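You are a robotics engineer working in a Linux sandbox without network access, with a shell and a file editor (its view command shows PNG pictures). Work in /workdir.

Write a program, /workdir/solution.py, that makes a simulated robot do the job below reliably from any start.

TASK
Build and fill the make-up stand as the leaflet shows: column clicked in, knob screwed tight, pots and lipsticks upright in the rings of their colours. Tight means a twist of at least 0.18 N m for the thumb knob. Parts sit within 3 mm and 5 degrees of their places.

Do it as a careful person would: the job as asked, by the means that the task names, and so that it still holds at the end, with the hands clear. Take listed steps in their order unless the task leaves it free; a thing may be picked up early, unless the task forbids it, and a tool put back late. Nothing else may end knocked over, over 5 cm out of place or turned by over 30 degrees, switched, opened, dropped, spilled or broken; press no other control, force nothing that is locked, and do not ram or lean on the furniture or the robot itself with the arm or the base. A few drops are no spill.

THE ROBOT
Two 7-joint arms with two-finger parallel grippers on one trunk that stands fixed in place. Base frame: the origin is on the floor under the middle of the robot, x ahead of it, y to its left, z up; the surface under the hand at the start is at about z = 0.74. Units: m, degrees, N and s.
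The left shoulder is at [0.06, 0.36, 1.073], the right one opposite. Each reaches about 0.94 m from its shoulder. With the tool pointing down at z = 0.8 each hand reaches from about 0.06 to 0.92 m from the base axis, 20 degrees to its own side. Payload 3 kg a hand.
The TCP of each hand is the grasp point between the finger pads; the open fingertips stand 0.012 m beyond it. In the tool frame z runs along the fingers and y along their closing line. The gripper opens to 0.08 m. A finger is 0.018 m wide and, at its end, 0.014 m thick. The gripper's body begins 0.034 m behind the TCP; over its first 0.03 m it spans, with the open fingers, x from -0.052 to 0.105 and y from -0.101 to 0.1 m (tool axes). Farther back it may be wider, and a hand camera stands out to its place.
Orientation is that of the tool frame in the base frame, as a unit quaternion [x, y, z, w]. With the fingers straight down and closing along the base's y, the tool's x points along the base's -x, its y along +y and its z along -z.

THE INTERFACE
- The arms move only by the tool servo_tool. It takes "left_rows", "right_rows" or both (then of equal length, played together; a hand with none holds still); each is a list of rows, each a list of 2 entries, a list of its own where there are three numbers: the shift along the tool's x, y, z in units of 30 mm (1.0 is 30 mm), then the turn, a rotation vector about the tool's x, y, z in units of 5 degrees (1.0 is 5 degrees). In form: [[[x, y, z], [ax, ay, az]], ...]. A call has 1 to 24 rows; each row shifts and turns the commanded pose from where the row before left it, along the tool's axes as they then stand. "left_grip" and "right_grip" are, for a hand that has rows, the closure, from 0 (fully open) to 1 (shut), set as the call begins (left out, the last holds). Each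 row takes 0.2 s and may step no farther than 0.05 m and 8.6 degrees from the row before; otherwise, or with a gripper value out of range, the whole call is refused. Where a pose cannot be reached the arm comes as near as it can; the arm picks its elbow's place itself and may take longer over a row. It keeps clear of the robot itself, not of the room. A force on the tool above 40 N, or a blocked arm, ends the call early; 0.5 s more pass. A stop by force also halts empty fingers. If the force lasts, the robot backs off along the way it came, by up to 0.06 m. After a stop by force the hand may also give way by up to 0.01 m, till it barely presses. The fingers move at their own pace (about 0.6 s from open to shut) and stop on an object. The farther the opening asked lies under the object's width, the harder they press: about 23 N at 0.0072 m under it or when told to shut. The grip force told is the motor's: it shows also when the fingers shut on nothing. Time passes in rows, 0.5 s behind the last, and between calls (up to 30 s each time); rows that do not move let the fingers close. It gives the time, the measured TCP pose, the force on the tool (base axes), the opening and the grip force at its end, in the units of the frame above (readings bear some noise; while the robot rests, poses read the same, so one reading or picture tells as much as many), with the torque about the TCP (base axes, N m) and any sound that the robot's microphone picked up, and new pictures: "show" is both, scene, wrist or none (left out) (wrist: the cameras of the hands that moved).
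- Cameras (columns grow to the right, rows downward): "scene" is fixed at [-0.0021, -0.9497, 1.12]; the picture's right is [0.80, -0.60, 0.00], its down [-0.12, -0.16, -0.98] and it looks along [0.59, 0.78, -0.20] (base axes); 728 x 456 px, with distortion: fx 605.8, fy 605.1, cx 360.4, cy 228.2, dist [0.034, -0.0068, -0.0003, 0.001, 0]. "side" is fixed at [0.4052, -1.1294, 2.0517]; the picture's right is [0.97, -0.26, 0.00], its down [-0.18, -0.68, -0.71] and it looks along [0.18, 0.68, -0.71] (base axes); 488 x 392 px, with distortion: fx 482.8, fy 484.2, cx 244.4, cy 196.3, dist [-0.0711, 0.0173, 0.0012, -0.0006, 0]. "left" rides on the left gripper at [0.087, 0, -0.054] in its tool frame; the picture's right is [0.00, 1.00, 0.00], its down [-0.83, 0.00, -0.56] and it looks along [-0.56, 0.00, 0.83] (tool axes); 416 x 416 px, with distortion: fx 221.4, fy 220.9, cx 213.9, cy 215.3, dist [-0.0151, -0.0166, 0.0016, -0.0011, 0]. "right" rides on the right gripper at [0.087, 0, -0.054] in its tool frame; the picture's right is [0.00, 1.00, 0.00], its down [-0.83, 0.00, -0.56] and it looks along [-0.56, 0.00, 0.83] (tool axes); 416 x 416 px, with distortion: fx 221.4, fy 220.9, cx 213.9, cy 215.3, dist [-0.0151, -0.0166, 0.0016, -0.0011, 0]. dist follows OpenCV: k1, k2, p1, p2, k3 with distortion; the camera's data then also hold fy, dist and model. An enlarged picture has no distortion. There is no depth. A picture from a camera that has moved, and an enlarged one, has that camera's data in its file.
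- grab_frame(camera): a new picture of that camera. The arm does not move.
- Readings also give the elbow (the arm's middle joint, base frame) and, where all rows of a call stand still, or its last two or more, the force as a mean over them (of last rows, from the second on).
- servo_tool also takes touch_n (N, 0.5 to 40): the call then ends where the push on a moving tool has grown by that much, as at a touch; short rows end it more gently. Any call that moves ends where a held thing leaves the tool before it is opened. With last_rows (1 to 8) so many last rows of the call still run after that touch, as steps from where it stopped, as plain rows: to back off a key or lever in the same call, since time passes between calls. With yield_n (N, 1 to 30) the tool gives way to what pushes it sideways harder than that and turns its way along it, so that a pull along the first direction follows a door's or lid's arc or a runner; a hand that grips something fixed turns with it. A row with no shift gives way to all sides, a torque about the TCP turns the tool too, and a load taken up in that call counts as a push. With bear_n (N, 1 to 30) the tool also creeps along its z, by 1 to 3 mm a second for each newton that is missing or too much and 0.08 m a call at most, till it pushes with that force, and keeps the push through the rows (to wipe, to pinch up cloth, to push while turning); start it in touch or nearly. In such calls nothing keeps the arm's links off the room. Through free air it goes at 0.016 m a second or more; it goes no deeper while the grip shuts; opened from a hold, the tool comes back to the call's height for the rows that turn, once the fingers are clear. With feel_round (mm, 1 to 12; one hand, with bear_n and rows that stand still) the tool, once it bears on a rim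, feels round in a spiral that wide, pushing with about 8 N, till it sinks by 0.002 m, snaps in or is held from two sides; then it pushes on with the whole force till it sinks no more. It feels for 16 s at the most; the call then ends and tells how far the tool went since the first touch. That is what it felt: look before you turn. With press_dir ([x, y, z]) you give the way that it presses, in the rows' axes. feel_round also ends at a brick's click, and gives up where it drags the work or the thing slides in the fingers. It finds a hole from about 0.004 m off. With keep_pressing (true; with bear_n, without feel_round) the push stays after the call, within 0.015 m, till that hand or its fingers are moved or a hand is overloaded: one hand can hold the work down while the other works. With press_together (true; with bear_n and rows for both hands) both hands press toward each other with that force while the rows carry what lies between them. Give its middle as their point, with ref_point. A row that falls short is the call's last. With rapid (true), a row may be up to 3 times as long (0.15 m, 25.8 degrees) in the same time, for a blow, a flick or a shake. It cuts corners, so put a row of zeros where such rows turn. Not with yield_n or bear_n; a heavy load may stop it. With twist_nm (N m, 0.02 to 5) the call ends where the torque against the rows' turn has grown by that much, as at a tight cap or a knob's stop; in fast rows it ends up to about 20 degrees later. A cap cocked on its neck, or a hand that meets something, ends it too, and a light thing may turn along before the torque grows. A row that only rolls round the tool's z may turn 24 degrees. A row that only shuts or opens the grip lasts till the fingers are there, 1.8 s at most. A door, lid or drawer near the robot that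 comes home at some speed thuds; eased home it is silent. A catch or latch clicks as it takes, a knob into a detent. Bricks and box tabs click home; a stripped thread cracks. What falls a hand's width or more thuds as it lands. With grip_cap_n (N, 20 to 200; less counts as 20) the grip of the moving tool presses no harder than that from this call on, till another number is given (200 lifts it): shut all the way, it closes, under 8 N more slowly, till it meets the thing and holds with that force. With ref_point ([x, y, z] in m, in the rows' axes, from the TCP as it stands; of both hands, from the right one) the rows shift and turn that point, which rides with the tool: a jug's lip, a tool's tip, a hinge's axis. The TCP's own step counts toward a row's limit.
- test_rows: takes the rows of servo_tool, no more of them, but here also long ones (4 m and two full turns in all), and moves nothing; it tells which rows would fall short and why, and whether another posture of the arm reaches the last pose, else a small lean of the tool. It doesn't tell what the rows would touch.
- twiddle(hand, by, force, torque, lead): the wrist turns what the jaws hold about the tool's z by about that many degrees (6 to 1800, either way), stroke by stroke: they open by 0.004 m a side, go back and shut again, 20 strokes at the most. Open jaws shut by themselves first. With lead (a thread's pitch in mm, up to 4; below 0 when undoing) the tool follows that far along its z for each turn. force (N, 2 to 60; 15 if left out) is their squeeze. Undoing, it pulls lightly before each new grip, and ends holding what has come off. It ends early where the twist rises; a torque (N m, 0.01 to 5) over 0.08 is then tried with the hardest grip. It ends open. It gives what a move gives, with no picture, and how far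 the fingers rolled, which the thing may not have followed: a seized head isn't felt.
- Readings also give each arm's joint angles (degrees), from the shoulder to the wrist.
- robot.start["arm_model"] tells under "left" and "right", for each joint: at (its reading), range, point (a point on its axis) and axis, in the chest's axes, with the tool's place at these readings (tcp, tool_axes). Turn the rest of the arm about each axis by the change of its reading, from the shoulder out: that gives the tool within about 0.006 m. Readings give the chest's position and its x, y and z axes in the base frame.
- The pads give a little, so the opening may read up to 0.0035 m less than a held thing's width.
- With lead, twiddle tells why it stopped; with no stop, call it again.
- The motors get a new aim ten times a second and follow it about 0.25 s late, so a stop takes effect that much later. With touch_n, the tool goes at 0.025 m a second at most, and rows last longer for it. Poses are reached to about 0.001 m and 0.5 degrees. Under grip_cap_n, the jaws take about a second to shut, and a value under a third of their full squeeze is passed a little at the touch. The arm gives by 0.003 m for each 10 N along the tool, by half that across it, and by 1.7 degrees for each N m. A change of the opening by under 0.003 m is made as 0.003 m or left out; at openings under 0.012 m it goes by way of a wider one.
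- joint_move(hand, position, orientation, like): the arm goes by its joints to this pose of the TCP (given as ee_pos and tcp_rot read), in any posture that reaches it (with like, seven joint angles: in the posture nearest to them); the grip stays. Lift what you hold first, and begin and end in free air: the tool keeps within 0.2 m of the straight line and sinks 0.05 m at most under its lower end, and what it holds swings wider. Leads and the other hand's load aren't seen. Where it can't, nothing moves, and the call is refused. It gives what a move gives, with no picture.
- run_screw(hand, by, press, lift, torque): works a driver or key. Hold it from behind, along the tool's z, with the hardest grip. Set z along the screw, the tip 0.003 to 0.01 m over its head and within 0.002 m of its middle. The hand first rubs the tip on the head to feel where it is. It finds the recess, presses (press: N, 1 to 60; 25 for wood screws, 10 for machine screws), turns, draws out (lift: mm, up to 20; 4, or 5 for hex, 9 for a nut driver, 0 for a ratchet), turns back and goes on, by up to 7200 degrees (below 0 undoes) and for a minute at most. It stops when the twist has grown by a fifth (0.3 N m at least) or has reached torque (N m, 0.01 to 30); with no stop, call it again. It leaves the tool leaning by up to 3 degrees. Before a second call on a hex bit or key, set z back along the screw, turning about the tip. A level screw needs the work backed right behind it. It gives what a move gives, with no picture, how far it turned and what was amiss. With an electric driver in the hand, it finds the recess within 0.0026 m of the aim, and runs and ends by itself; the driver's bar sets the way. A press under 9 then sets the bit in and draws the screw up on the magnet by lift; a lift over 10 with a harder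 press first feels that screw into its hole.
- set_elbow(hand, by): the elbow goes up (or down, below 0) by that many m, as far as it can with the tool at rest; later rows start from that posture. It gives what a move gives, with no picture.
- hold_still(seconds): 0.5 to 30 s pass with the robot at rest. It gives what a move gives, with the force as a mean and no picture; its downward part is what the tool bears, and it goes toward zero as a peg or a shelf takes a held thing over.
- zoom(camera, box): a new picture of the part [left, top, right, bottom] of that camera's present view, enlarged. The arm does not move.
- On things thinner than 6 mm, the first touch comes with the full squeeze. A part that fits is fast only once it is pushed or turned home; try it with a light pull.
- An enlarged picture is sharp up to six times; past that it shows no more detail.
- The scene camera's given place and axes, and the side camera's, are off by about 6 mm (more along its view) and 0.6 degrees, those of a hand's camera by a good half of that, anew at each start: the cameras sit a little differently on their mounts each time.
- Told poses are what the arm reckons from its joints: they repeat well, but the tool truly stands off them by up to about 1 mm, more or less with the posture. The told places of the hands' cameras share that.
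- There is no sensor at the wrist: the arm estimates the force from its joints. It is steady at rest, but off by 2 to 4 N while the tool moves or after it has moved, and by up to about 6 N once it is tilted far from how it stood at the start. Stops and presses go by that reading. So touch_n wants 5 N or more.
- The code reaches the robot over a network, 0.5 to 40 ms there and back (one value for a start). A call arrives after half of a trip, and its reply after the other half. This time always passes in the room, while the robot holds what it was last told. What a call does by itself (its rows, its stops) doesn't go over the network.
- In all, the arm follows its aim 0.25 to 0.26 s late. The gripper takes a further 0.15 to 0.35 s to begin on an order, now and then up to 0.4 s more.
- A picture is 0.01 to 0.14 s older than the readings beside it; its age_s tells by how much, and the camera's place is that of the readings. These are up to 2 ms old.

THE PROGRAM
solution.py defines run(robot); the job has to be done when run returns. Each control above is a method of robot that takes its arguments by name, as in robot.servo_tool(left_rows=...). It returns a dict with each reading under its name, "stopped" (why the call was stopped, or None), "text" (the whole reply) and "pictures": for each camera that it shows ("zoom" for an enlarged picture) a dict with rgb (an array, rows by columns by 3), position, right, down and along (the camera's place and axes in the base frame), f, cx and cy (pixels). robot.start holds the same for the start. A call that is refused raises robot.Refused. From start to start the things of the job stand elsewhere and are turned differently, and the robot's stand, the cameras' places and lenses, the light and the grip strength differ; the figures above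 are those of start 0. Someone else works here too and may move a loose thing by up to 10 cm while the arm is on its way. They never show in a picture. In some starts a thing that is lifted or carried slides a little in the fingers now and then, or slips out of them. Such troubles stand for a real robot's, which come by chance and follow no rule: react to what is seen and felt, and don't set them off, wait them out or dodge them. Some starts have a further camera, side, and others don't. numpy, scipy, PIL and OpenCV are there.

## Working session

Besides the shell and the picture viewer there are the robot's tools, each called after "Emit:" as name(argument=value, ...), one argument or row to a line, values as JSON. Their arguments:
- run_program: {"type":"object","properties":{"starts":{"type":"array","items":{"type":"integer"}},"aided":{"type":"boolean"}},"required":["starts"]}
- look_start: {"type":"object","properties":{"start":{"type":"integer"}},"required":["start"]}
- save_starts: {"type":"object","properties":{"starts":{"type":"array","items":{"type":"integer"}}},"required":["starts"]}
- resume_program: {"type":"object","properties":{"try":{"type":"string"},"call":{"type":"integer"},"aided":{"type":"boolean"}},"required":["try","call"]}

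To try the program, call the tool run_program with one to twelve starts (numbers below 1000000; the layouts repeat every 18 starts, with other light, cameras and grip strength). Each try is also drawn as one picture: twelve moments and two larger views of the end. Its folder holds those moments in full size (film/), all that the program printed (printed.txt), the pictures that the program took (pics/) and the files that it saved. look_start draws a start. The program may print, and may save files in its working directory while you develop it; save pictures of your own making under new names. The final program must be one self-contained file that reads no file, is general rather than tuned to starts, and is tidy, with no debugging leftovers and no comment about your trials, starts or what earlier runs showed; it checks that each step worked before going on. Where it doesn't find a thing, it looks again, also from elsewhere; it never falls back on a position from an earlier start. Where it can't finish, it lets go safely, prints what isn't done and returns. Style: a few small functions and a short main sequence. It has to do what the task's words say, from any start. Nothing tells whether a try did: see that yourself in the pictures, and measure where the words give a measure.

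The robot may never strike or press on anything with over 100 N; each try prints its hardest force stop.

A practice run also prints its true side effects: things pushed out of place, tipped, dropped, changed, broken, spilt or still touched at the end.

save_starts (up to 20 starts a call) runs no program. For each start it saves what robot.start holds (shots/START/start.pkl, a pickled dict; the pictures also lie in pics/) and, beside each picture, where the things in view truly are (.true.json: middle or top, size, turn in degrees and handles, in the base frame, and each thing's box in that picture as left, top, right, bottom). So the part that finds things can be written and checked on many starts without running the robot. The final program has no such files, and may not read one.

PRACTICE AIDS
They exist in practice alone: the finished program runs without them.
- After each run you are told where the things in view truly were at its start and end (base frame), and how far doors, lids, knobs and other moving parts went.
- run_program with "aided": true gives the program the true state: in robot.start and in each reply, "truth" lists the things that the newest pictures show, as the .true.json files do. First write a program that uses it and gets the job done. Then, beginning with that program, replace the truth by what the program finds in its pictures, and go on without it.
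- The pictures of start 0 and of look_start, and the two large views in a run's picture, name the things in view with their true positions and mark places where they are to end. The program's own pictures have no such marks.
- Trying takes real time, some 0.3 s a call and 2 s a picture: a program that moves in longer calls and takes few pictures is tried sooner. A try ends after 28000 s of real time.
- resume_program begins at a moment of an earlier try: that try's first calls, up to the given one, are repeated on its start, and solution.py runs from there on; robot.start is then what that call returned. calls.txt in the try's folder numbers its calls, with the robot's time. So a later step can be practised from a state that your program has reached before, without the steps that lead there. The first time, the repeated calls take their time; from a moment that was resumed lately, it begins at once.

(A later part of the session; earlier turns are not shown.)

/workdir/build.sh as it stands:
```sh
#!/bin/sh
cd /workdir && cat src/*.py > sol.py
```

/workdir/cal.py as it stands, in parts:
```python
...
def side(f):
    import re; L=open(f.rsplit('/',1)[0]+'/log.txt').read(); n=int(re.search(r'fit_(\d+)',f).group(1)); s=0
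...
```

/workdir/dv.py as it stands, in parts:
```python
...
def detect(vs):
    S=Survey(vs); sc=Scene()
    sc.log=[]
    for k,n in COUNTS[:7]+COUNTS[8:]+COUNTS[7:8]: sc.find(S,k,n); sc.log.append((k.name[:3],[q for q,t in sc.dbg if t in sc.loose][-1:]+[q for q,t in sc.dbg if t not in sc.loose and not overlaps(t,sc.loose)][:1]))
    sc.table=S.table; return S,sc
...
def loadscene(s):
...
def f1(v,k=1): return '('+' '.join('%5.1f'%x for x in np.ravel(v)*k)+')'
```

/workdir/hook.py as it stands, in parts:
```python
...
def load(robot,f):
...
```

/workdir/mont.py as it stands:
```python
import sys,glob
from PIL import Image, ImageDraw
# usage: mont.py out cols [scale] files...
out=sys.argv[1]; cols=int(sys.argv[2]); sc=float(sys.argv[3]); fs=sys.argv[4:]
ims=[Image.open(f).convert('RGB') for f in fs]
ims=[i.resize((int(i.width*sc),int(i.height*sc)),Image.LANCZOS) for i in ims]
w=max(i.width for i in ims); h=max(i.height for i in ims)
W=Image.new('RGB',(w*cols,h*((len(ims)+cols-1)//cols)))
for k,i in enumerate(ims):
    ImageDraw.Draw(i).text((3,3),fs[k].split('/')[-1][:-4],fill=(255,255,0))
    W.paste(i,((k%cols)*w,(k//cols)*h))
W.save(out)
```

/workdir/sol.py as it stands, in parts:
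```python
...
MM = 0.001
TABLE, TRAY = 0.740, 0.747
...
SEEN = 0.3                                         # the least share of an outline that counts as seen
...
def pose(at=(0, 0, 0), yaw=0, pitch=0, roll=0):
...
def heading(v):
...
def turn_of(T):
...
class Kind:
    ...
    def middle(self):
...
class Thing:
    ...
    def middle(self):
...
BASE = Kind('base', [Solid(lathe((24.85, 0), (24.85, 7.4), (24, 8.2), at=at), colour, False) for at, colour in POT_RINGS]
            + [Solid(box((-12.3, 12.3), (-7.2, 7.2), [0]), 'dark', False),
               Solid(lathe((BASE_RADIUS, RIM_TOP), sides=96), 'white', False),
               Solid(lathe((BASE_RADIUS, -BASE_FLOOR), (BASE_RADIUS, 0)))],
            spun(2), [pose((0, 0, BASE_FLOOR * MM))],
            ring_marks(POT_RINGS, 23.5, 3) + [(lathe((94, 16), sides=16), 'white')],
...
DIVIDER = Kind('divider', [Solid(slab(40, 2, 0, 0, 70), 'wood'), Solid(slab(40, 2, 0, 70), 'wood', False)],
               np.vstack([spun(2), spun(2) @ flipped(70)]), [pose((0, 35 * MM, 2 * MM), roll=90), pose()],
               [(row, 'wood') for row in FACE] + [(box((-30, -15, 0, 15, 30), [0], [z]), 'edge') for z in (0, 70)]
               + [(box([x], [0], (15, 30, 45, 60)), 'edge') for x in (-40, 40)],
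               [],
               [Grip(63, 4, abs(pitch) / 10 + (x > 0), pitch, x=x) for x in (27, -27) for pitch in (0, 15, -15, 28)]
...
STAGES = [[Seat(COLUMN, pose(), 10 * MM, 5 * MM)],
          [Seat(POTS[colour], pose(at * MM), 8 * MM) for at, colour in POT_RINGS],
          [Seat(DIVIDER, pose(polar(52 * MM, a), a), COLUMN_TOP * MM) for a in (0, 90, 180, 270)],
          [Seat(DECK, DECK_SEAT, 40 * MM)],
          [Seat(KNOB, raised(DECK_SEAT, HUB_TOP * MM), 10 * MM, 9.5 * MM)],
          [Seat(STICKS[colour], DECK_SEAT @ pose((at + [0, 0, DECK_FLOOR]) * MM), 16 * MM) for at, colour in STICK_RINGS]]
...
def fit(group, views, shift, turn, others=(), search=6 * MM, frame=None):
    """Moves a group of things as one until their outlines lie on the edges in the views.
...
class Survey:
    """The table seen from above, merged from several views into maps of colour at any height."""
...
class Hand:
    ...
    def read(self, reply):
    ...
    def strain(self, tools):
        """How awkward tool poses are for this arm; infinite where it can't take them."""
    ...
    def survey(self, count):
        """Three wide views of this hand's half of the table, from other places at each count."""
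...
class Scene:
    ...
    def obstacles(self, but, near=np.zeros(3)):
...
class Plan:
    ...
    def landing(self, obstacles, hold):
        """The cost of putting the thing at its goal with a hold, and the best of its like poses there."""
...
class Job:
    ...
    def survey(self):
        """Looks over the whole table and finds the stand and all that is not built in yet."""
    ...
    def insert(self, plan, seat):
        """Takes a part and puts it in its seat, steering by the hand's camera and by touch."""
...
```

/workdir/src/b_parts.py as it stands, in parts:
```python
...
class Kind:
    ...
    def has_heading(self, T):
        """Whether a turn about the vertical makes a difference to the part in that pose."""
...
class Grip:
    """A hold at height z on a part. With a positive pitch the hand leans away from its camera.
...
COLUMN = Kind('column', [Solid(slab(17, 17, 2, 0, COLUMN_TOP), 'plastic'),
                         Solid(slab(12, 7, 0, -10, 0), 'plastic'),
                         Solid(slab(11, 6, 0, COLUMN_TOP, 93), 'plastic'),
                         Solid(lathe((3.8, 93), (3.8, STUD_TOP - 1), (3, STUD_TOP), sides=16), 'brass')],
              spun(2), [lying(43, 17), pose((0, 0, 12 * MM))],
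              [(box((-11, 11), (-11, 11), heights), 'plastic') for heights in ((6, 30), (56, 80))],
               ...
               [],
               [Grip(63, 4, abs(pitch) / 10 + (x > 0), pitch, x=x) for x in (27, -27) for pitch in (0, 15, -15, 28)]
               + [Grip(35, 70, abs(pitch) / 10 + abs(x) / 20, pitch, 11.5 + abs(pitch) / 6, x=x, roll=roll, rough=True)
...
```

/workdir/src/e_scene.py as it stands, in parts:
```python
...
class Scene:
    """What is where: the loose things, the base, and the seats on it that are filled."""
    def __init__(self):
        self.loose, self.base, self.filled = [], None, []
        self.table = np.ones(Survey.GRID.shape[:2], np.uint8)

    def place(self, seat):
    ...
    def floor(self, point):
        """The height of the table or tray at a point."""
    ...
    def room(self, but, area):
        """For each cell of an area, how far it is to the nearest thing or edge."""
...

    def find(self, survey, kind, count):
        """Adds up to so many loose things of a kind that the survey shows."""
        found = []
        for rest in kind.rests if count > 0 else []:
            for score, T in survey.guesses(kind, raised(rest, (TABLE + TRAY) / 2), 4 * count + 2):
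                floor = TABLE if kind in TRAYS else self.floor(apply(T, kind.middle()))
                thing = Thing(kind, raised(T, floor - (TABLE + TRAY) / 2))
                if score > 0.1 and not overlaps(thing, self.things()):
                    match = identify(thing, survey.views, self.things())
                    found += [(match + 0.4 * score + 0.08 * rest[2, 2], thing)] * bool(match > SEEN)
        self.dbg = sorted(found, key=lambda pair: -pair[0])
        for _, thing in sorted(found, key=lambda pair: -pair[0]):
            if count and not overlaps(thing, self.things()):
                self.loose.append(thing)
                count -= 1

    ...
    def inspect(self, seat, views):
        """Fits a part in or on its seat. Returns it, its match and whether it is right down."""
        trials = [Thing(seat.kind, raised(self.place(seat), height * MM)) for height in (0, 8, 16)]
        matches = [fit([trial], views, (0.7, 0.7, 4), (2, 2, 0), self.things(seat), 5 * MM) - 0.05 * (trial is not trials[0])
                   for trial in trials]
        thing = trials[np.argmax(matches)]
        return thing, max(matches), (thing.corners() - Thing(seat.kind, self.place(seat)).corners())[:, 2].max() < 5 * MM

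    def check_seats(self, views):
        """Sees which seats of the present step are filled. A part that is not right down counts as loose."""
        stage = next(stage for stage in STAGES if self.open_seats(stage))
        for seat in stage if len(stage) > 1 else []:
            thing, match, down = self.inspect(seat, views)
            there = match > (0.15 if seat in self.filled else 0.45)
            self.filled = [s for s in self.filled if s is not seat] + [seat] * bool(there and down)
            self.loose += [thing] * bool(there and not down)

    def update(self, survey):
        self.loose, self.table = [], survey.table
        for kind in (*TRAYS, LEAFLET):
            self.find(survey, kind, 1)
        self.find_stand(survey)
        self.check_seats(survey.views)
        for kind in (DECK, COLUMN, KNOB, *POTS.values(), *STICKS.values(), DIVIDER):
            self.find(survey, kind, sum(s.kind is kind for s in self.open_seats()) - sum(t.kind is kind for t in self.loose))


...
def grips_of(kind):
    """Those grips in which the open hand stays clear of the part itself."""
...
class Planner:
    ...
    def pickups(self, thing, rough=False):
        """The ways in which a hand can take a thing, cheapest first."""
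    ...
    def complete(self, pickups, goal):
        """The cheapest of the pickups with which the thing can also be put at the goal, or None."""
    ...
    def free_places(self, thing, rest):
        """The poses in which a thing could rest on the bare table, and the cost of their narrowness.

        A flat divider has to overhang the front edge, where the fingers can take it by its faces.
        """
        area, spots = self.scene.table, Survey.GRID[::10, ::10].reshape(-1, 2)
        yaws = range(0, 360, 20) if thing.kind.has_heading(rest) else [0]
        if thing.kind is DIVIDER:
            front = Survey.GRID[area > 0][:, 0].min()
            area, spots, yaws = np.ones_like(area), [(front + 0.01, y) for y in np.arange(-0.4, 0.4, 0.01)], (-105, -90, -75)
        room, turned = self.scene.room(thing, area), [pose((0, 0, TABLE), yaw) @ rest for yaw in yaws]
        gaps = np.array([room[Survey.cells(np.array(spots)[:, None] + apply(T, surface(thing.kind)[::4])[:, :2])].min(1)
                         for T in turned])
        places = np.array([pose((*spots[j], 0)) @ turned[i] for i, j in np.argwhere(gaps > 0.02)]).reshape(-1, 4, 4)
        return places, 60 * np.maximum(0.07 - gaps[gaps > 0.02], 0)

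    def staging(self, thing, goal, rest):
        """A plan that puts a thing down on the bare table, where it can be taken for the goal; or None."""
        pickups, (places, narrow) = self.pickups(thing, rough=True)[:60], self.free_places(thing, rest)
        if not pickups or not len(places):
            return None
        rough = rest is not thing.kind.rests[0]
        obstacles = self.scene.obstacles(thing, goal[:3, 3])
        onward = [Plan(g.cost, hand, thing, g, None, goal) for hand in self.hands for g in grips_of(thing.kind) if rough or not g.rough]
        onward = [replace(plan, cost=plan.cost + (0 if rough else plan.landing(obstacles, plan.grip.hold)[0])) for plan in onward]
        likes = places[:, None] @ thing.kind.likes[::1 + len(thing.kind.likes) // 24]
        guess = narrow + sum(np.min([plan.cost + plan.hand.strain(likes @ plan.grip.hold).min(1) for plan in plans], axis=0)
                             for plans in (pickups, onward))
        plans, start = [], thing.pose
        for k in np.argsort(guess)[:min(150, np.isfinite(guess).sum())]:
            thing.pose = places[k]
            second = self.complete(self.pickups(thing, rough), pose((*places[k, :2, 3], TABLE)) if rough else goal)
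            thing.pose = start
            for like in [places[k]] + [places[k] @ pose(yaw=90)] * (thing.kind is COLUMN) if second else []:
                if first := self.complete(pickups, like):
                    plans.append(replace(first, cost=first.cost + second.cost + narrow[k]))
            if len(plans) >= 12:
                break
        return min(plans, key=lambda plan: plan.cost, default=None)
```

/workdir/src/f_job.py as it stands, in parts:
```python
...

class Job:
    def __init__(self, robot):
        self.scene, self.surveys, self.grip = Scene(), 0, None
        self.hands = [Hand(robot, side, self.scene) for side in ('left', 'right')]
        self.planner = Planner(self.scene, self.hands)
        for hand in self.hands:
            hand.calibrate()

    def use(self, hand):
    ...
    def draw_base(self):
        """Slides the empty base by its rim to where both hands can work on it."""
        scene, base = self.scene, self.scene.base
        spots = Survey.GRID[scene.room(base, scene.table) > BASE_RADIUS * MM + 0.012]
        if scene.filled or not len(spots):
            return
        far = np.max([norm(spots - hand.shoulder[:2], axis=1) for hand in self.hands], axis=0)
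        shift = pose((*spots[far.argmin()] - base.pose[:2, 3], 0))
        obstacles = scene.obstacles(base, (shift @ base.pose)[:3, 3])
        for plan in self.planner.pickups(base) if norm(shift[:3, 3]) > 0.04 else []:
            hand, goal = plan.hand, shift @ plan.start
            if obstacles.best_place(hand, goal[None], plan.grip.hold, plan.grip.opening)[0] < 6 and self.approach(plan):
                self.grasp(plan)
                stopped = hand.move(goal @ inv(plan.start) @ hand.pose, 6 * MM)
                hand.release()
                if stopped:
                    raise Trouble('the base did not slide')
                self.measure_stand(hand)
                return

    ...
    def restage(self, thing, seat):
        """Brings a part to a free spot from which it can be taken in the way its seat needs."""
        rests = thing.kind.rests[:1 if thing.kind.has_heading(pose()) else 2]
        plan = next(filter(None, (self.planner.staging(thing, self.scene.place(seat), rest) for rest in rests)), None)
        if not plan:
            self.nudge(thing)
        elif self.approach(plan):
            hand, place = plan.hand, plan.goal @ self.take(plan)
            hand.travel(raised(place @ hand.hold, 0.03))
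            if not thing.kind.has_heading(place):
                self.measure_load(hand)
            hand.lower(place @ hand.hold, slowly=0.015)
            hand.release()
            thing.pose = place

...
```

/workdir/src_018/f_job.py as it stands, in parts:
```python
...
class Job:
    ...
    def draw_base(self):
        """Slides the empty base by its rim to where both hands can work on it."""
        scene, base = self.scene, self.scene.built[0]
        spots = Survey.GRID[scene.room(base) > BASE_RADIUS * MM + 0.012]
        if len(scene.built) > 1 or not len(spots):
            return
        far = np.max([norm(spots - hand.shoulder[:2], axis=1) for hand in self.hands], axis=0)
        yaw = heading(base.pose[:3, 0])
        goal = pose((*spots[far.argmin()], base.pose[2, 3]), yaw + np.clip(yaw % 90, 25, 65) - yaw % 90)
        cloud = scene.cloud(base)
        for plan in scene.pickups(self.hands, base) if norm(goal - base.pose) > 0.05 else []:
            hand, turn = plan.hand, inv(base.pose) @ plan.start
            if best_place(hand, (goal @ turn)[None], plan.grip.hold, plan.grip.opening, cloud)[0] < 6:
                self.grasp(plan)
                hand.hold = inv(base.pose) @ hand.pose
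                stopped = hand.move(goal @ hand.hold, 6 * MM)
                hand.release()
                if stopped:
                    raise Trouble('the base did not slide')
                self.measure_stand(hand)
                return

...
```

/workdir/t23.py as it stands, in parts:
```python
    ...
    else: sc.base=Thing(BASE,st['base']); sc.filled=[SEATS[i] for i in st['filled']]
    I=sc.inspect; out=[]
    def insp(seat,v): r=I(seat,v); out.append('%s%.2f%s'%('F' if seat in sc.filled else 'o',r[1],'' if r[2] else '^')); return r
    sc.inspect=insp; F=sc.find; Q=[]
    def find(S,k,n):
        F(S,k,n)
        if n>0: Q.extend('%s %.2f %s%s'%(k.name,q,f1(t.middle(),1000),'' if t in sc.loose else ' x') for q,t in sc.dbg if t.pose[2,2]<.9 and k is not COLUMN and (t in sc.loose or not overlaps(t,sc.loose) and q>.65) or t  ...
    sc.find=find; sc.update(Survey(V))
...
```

```bash
cd /workdir && python3 - <<'E'
def sub(f,a,b):
    s=open(f).read(); assert a in s,(f,a); open(f,'w').write(s.replace(a,b))
E_='src/e_scene.py'
sub(E_,'''                    found += [(match + 0.4 * score + 0.08 * rest[2, 2], thing)] * bool(match > SEEN)
''','''                    found += [(match + 0.4 * score - self.doubt(thing), thing)] * bool(match > SEEN)
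''')
sub(E_,'''    def find(self, survey, kind, count):''','''    def doubt(self, thing):
        """How unlikely a find is. A divider stands only in its tray; where one lies, there was no such outline at first."""
        stands = abs(thing.pose[2, 2]) > 0.9
        if thing.kind is not DIVIDER:
            return 0.08 * (not stands)
        if stands:
            return 0.5 * (self.floor(thing.middle()) == TABLE)
        return 0.6 * fit([replace(thing)], self.first_views, 0.5, 0, search=2 * MM)

    def find(self, survey, kind, count):''')
sub(E_,"self.loose, self.base, self.filled = [], None, []","self.loose, self.base, self.filled, self.first_views = [], None, [], []")
sub(E_,"self.loose, self.table = [], survey.table","self.loose, self.table, self.first_views = [], survey.table, self.first_views or survey.views")
sub(E_,"(0.15 if seat in self.filled else 0.45)","(SEEN if seat in self.filled else 0.5)")
sub(E_,"- 0.05 * (trial is not trials[0])","- 0.1 * (trial is not trials[0])")
sub('t23.py',"    I=sc.inspect;","    sc.first_views=pickle.load(open(sorted(glob.glob(d+'/views_*'))[0],'rb')); I=sc.inspect;")
sub('t23.py',"'' if r[2] else '^'","'' if r[2] else '^'+f1(r[0].pose[:3,3]-sc.place(seat)[:3,3],1000)")
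sub('t23.py',"and q>.65","and q>.55")
sub('dv.py',"S=Survey(vs); sc=Scene()","S=Survey(vs); sc=Scene(); sc.first_views=vs")
E
./build.sh; (python3 t23.py 109:481 115:362 > v/o1.txt 2>&1 & python3 t23.py 115:333 122:630 > v/o2.txt 2>&1; wait; cat v/o1.txt v/o2.txt); python3 t4.py 5 9 15 17 | cut -c1-100
cat > t9.py <<'E'
from t6 import *
def prep(s):
    sc=loadscene(s); H=[Hand(FakeRobot,h,sc) for h in('left','right')]; P=Planner(sc,H)
    base=sc.base=[t for t in sc.loose if t.kind is BASE][0]; sc.loose.remove(base)
    spots=Survey.GRID[sc.room(base,sc.table)>.1075]; far=np.max([norm(spots-h.shoulder[:2],axis=1) for h in H],axis=0)
    base.pose=pose((*spots[far.argmin()],.758),heading(base.pose[:3,0])); return sc,H,P
def desc(p):
    if not p: return '-'
    T=p.start@p.grip.approach
    return '%s%.1f/t%.0f'%(p.hand.side[0],p.cost,np.degrees(np.arccos(min(1,-T[2,2]))))+('s%.0f'%norm(turn_of(inv(p.grip.hold)@p.grip.approach)) if norm(p.grip.hold-p.grip.approach)>.01 else '')
if __name__=='__main__':
  for s in map(int,sys.argv[1:]):
    t0=time.time(); sc,H,PL=prep(s); out=[]
    for st in STAGES:
        o=[]; seats=list(st)
        while seats:
            L=[(p,seat) for t in sc.loose if any(t.kind is q.kind for q in seats) for P in [PL.pickups(t)] for seat in seats if seat.kind is t.kind for p in [PL.complete(P,sc.place(seat))] if p]
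            if L: p,seat=min(L,key=lambda x:x[0].cost); t=p.thing; o.append(desc(p))
            else:
                seat=seats[0]; t=[t for t in sc.loose if t.kind is seat.kind][0]; p=PL.staging(t,sc.place(seat),t.kind.rests[0]); o.append('R'+desc(p)+(f1(p.goal[:2,3],100) if p else f1(t.pose[:2,3],1000)))
            seats.remove(seat); sc.loose.remove(t); sc.filled.append(seat)
        out.append(' '.join(x for x in o if 'R' in x) or max(o,key=lambda x:float(x[1:].split('/')[0])))
    print(s,'%.0fs'%(time.time()-t0),f1(sc.base.pose[:2,3],100),'%.0f'%(heading(sc.base.pose[:3,0])%90),' | '.join(out))
E
sh all4.sh t9.py
```

```text
109:481 ['F0.69', 'o0.08', 'o0.08', 'F0.75'] missing 0 ['divider 0.51 (760.8 -51.7 745.7)']
115:362 ['F0.76', 'F0.60', 'o0.14', 'F0.70'] missing 0 ['knob 0.67 (581.1 345.3 757.0)', 'divider 0.84 (636.5 368.9 745.1)']
115:333 ['F0.79', 'F0.59', 'o0.12', 'F0.70'] missing 0 ['knob 0.67 (581.3 345.0 757.1)', 'divider 0.79 (636.7 369.0 745.2)']
122:630 ['F0.72', 'F0.69', 'F0.85', 'o0.18', 'F0.75', 'F0.81'] missing 0 ['red lipstick 1.18 (975.4 -109.8 749.9)']
5 15s 21 lying [] max [2. 2. 1.] 850 yaw -174 roll -1 tra[1.17,1.06] tra[1.17,.79] lea[1.35,.92] bas
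9 14s 21 lying [] max [2. 1. 1.] 878 yaw -75 roll -1 tra[1.2,1.1] tra[1.12,.82] lea[1.3] bas[1.14] d
15n 19s 21 lying [] max [2. 2. 1.] 843 yaw 24 roll -1 tra[1.17,.68] tra[1.12,.84] lea[1.37] bas[1.12
17 14s 21 lying ['red lipstick'] max [ 3. 21.  3.] 821 yaw 91 roll -1 tra[1.18,1.09] tra[1.2,.81] le
0 3s ( 64.6   1.8) 7 l1.9/t50 | r6.4/t30 | l6.7/t15 | l0.0/t0 | l0.0/t0 | r2.0/t15
1 5s ( 64.8   2.0) 65 R-(921.1 295.6) | Rr19.0/t36( 64.0 -42.0) | l1.3/t0 | l0.0/t0 | l0.0/t0 | r2.0/t15
2 10s ( 64.6   1.6) 35 Rl8.9/t50( 72.3  22.0) | r12.6/t30 | Rl4.5/t0( 58.4  21.9) | l0.8/t0 | l0.0/t0 | r2.0/t15
3 5s ( 64.6   1.6) 54 R-(927.1 363.9) | Rr13.1/t40( 64.0 -42.0) | l1.0/t0 | l0.0/t0 | l0.0/t0 | r3.1/t30
4 5s ( 64.8   6.4) 89 Rl12.9/t35s35( 77.3  15.8) | r8.2/t30 | l3.8/t28 | l0.0/t0 | l0.0/t0 | r2.0/t15
5 3s ( 64.6   0.0) 42 l3.6/t40 | r3.0/t0 | l1.5/t0 | l0.0/t0 | l0.0/t0 | r2.0/t15
6 4s ( 64.6   0.0) 43 Rl14.8/t25s35( 88.3  12.0) | r3.0/t30 | l1.4/t0 | l0.0/t0 | l0.0/t0 | r2.0/t15
7 5s ( 64.6   0.0) 0 Rl13.1/t25s35( 86.0  14.5) | r3.2/t30 | l6.7/t15 | l0.0/t0 | l0.0/t0 | l2.0/t15
8 3s ( 64.8   0.0) 84 l2.9/t40 | r11.5/t30 | l4.7/t28 | l0.0/t0 | l0.0/t0 | r2.0/t15
9 5s ( 64.6   6.6) 76 R-(925.3 460.0) | l4.8/t30 | l3.8/t28 | l0.0/t0 | l0.1/t0 | r2.0/t15
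10 8s ( 64.6   0.0) 29 Rl15.4/t20s35( 57.7  56.0) | Rr16.0/t40( 90.0 -46.0) | Rl5.2/t15( 58.4  14.1) | l0.0/t0 | l0.0/t0 | r2.0/t15
11 7s ( 64.6   6.6) 10 Rl5.7/t20( 60.0  22.5) | Rr12.9/t40( 64.0  26.0) | l6.7/t15 | l1.1/t10 | l0.0/t0 | r2.0/t15
12 8s ( 64.8   0.0) 66 R-(811.8 139.2) | Rr13.2/t40( 64.0 -56.0) | l1.4/t0 | l0.0/t0 | l0.0/t0 | r2.0/t15
13 5s ( 64.6   1.6) 7 R-(906.3 382.2) | Rr11.5/t40( 64.0 -42.0) | l6.7/t15 | l0.0/t0 | l0.0/t0 | r2.2/t30
14 3s ( 64.4  11.6) 79 l2.2/t50 | l7.7/t30 | l6.7/t15 | l1.1/t10 | l0.0/t0 | r5.7/t30
15 7s ( 64.6   1.4) 45 Rl6.7/t35( 70.3  22.0) | Rr15.2/t40( 64.0  20.0) | l1.4/t0 | l0.0/t0 | l0.0/t0 | r2.6/t30
16 6s ( 64.6   0.0) 83 Rl6.3/t0( 82.0  19.5) | r3.0/t30 | l4.1/t28 | l0.0/t0 | l2.6/t0 | r2.2/t30
17 6s ( 64.8   1.6) 62 Rl7.9/t25s25( 87.3  22.8) | Rr12.3/t40( 64.0 -42.0) | l1.2/t0 | l0.0/t0 | l0.0/t0 | R-(578.0 -318.0)
```

```bash
cd /workdir && python3 mont.py v/a.png 1 1.3 v/top2n.png v/top10n.png v/top12n.png; cat > t24.py <<'E'
from t9 import *
for s in (2,10):
    sc,H,PL=prep(s); sc.filled=SEATS[:5]; sc.loose=[t for t in sc.loose if t.kind is not COLUMN and 'pot' not in t.kind.name]
    for t in [t for t in sc.loose if t.kind is DIVIDER]:
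        P=PL.pickups(t); print(s,f1(t.pose[:3,3],1000),'%.0f'%heading(t.pose[:3,0]),len(P),[desc(PL.complete(P,sc.place(q))) for q in STAGES[2]])
    for k in range(4):
      sc.filled=SEATS[:5]+[q for i,q in enumerate(STAGES[2]) if i!=k]; q=STAGES[2][k]; ob=sc.obstacles(t,sc.place(q)[:3,3])
      print(k,'%.0f'%heading(sc.place(q)[:3,0]),[[round(float(Plan(0,h,t,g,None,sc.place(q)).landing(ob,g.hold)[0]),1) for g in DIVIDER.grips[:8]] for h in H])
E
python3 t24.py
```

```text
2 (696.9 454.9 747.4) 2 8 ['-', 'l0.0/t0', 'l0.0/t0', 'l0.0/t0']
2 (701.2 339.0 747.5) 1 8 ['-', 'l0.0/t0', 'l0.0/t0', 'l0.0/t0']
2 (699.1 397.2 747.0) 2 8 ['-', 'l0.0/t0', 'l0.0/t0', 'l0.0/t0']
2 (694.9 513.0 746.7) 1 8 ['-', 'l0.0/t0', 'l0.0/t0', 'l0.0/t0']
0 -55 [[inf, inf, inf, inf, inf, inf, inf, inf], [inf, 4.5, inf, 0.3, 0.0, inf, 0.0, inf]]
1 35 [[inf, 4.2, inf, 0.0, 0.0, inf, 0.0, inf], [inf, inf, inf, inf, 0.8, inf, inf, inf]]
2 125 [[inf, inf, inf, inf, 0.0, inf, 0.0, inf], [inf, 4.2, inf, 0.0, 1.0, inf, 1.0, inf]]
3 -145 [[inf, 4.2, inf, 0.0, 0.0, inf, 0.0, inf], [inf, 5.0, inf, 0.9, 0.0, inf, 0.0, inf]]
10 (621.9 317.7 747.6) -0 8 ['l0.0/t0', 'l0.0/t0', 'l0.0/t0', '-']
10 (622.0 375.7 747.1) -0 8 ['l0.0/t0', 'l0.0/t0', 'l0.0/t0', '-']
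10 (621.9 259.5 747.2) -0 12 ['l0.0/t0', 'l0.0/t0', 'l0.0/t0', 'r3.0/t15']
10 (621.9 433.8 747.1) 0 8 ['l0.0/t0', 'l0.0/t0', 'l0.0/t0', '-']
0 29 [[inf, 4.2, inf, 3.4, 0.0, inf, 0.0, inf], [inf, inf, inf, inf, 0.6, inf, inf, inf]]
1 119 [[inf, inf, inf, inf, 0.0, inf, 0.0, inf], [inf, 4.2, inf, 0.0, 1.2, inf, 1.2, inf]]
2 -151 [[inf, 4.2, inf, 0.0, 0.0, inf, 0.0, inf], [inf, 4.8, inf, 0.6, 0.0, inf, 0.0, inf]]
3 -61 [[inf, inf, inf, inf, inf, inf, inf, inf], [inf, 4.7, inf, 0.6, 0.0, inf, 0.0, inf]]
```

View /workdir/v/a.png

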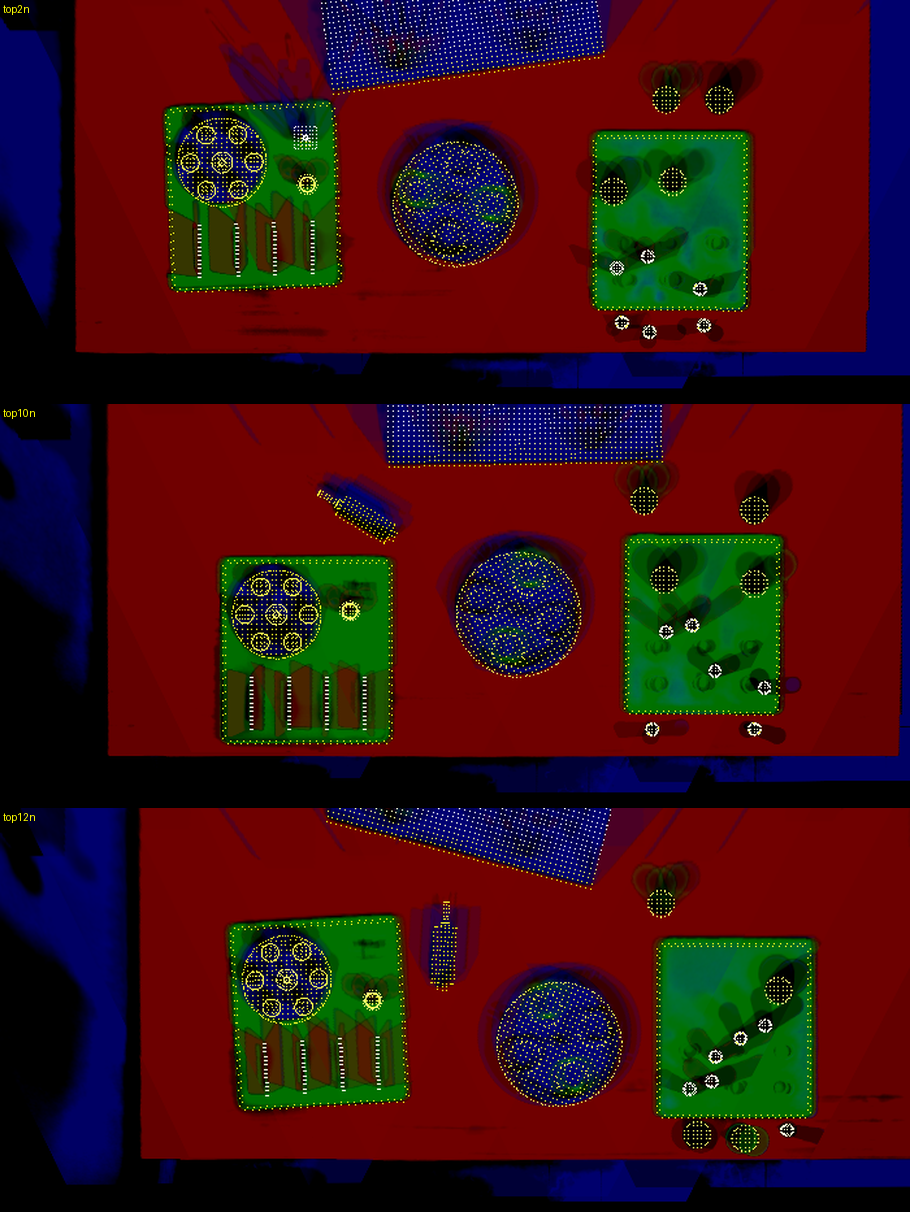

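```bash
cd /workdir && python3 - <<'E'
def sub(f,a,b):
    s=open(f).read(); assert a in s,(f,a); open(f,'w').write(s.replace(a,b))
E_='src/e_scene.py'; F='src/f_job.py'; B='src/b_parts.py'
s=open(E_).read(); i=s.index('    def staging(')
open(E_,'w').write(s[:i]+'''    def staging(self, thing, goal, twice=False):
        """A plan that puts a thing down on the bare table, from where it can be taken for the goal; or None.

        With twice, it is enough that the thing can be put down once more from there.
        """
        kind, start, plans = thing.kind, thing.pose, []
        rest = kind.rests[int(twice and start[2, 2] < 0.9 and not kind.has_heading(pose()))]
        pickups, (places, narrow) = self.pickups(thing, rough=True)[:60], self.free_places(thing, rest)
        if not pickups or not len(places):
            return None
        obstacles, likes = self.scene.obstacles(thing, goal[:3, 3]), places[:, None] @ kind.likes[::1 + len(kind.likes) // 24]
        onward = [Plan(g.cost, hand, thing, g, None, goal) for hand in self.hands for g in grips_of(kind) if twice or not g.rough]
        onward = onward if twice else [replace(p, cost=p.cost + p.landing(obstacles, p.grip.hold)[0]) for p in onward]
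        guess = narrow + sum(np.min([p.cost + p.hand.strain(likes @ p.grip.hold).min(1) for p in options], axis=0)
                             for options in (pickups, onward))
        order = np.argsort(guess)[:np.isfinite(guess).sum()]
        for k in order[:140:7] if twice else order[:200]:
            firsts = [self.complete(pickups, places[k] @ pose(yaw=yaw)) for yaw in ((0, 90) if kind is COLUMN else (0,))]
            thing.pose = places[k]
            second = any(firsts) and (self.staging(thing, goal) if twice else self.complete(self.pickups(thing), goal))
            thing.pose = start
            plans += [replace(first, cost=first.cost + second.cost + narrow[k]) for first in firsts if first and second]
            if len(plans) >= (4 if twice else 12):
                break
        return min(plans, key=lambda plan: plan.cost, default=None)


''')
sub(E_,'''        area, spots = self.scene.table, Survey.GRID[::10, ::10].reshape(-1, 2)
''','''        area, spots = self.scene.table, Survey.GRID[::10, ::10].reshape(-1, 2)
        front, wall = Survey.GRID[area > 0][:, 0].min(), Survey.GRID[area > 0][:, 1].max()
        spots = spots[spots[:, 1] < wall - 0.16]
''')
sub(E_,'''            front = Survey.GRID[area > 0][:, 0].min()
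''','')
sub(F,'''        rests = thing.kind.rests[:1 if thing.kind.has_heading(pose()) else 2]
        plan = next(filter(None, (self.planner.staging(thing, self.scene.place(seat), rest) for rest in rests)), None)
''','''        goal = self.scene.place(seat)
        plan = self.planner.staging(thing, goal) or self.planner.staging(thing, goal, twice=True)
''')
sub(F,'''        shift = pose((*spots[far.argmin()] - base.pose[:2, 3], 0))
        obstacles = scene.obstacles(base, (shift @ base.pose)[:3, 3])
        for plan in self.planner.pickups(base) if norm(shift[:3, 3]) > 0.04 else []:
            hand, goal = plan.hand, shift @ plan.start
''','''        yaw = heading(base.pose[:3, 0])
        there = pose((*spots[far.argmin()], base.pose[2, 3]), yaw + (BASE_YAW - yaw + 45) % 90 - 45)
        obstacles = scene.obstacles(base, there[:3, 3])
        for plan in self.planner.pickups(base) if norm(there[:3, 3] - base.pose[:3, 3]) > 0.04 else []:
            hand, goal = plan.hand, there @ inv(base.pose) @ plan.start
''')
sub(F,"class Job:","BASE_YAW = 57                                      # at this turn the left hand reaches all four grooves\n\n\nclass Job:")
sub(B,"[Grip(63, 4, abs(pitch) / 10 + (x > 0), pitch, x=x) for x in (27, -27) for pitch in (0, 15, -15, 28)]","[Grip(63, 4, abs(pitch) / 10 + cost, pitch, x=x) for x, cost in ((-27, 0), (27, 1), (3, 4))\n                for pitch in (0, 15, -15, 28)]")
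sub('t9.py',"heading(base.pose[:3,0])); return","(lambda y:y+(57-y+45)%90-45)(heading(base.pose[:3,0]))); return")
sub('t9.py',"p=PL.staging(t,sc.place(seat),t.kind.rests[0]); o.append('R'+","p=PL.staging(t,sc.place(seat)); tw=not p; p=p or PL.staging(t,sc.place(seat),True); o.append('R'+'R'*tw+")
E
./build.sh; sh all4.sh t9.py
```

```text
0 3s ( 64.6   1.8) 57 l1.9/t50 | r6.4/t30 | l0.9/t0 | l0.0/t0 | l0.0/t0 | r2.0/t15
1 6s ( 64.8   2.0) 57 RR-(921.1 295.6) | Rr19.1/t36( 68.0 -42.0) | l0.9/t0 | l0.0/t0 | l0.0/t0 | r2.0/t15
2 10s ( 64.6   1.6) 57 Rl8.9/t50( 72.3  22.0) | r13.0/t30 | l1.0/t0 | l0.8/t0 | l0.0/t0 | r2.0/t15
3 5s ( 64.6   1.6) 57 RR-(927.1 363.9) | Rr13.1/t40( 70.0 -42.0) | l1.0/t0 | l0.0/t0 | l0.0/t0 | r3.1/t30
4 5s ( 64.8   6.4) 57 Rl12.9/t35s35( 77.3  15.8) | r8.2/t30 | l1.0/t0 | l0.0/t0 | l0.0/t0 | r2.0/t15
5 3s ( 64.6   0.0) 57 l3.6/t40 | r3.0/t0 | l1.0/t0 | l0.0/t0 | l0.0/t0 | r2.0/t15
6 4s ( 64.6   0.0) 57 Rl14.8/t25s35( 88.3  12.0) | r3.0/t30 | l1.0/t0 | l0.0/t0 | l0.0/t0 | r2.0/t15
7 5s ( 64.6   0.0) 57 Rl13.1/t25s35( 86.0  14.5) | r3.2/t30 | l1.0/t0 | l0.0/t0 | l0.0/t0 | l2.0/t15
8 2s ( 64.8   0.0) 57 l2.9/t40 | r11.5/t30 | l1.0/t0 | l0.0/t0 | l0.0/t0 | r2.0/t15
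9 5s ( 64.6   6.6) 57 RR-(925.3 460.0) | l5.1/t30 | l1.0/t0 | l0.0/t0 | l0.1/t0 | r2.0/t15
10 8s ( 64.6   0.0) 57 Rl17.0/t35s35( 62.0  14.5) | Rr16.0/t40( 84.0  -4.0) | l1.0/t0 | l0.0/t0 | l0.0/t0 | r2.0/t15
11 7s ( 64.6   6.6) 57 Rl5.7/t20( 78.7  28.2) | Rr13.0/t40( 64.0 -38.0) | l1.0/t0 | l1.1/t10 | l0.0/t0 | r2.0/t15
12 57s ( 64.8   0.0) 57 RRl13.2/t20( 75.9  13.7) | Rr13.2/t40( 74.0 -58.0) | l1.0/t0 | l0.0/t0 | l0.0/t0 | r2.0/t15
13 5s ( 64.6   1.6) 57 RR-(906.3 382.2) | Rr11.5/t40( 68.0 -42.0) | l1.0/t0 | l0.0/t0 | l0.0/t0 | r2.2/t30
14 3s ( 64.4  11.6) 57 l2.2/t50 | l7.7/t30 | l1.2/t0 | l1.1/t10 | l0.0/t0 | r5.7/t30
15 7s ( 64.6   1.4) 57 Rl6.7/t35( 70.3  22.0) | Rr15.2/t40( 64.0  20.0) | l1.0/t0 | l0.0/t0 | l0.0/t0 | r2.6/t30
16 6s ( 64.6   0.0) 57 Rl6.3/t0( 82.0  19.5) | r3.0/t30 | l1.0/t0 | l0.0/t0 | l2.6/t0 | r2.2/t30
17 35s ( 64.8   1.6) 57 Rl7.9/t25s25( 85.3  22.8) | Rr12.3/t40( 66.0 -42.0) | l0.9/t0 | l0.0/t0 | l0.0/t0 | RRr18.9/t52( 72.8 -44.3)
```

```bash
cd /workdir && ./build.sh && python3 -c "import sol" && grep -n "def staging\|BASE_YAW" sol.py && cp full.py solution.py && cat solution.py && rm -rf src_020 && cp -r src src_020 && python3 - <<'E'
import os; os.makedirs('/tmp/h',exist_ok=True); os.chdir('/tmp/h')
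import sys; sys.path.insert(0,'/workdir'); import hook; print('hook ok')
E
ls runs | tail -2
```

```text
1026:    def staging(self, thing, goal, twice=False):
1055:BASE_YAW = 57                                      # at this turn the left hand reaches all four grooves
1153:        there = pose((*spots[far.argmin()], base.pose[2, 3]), yaw + (BASE_YAW - yaw + 45) % 90 - 45)
import sys; sys.path.insert(0,'/workdir')
import hook, sol
def run(robot):
    sol.run(hook.Spy(robot))
hook ok
018_start123
019_start112
```

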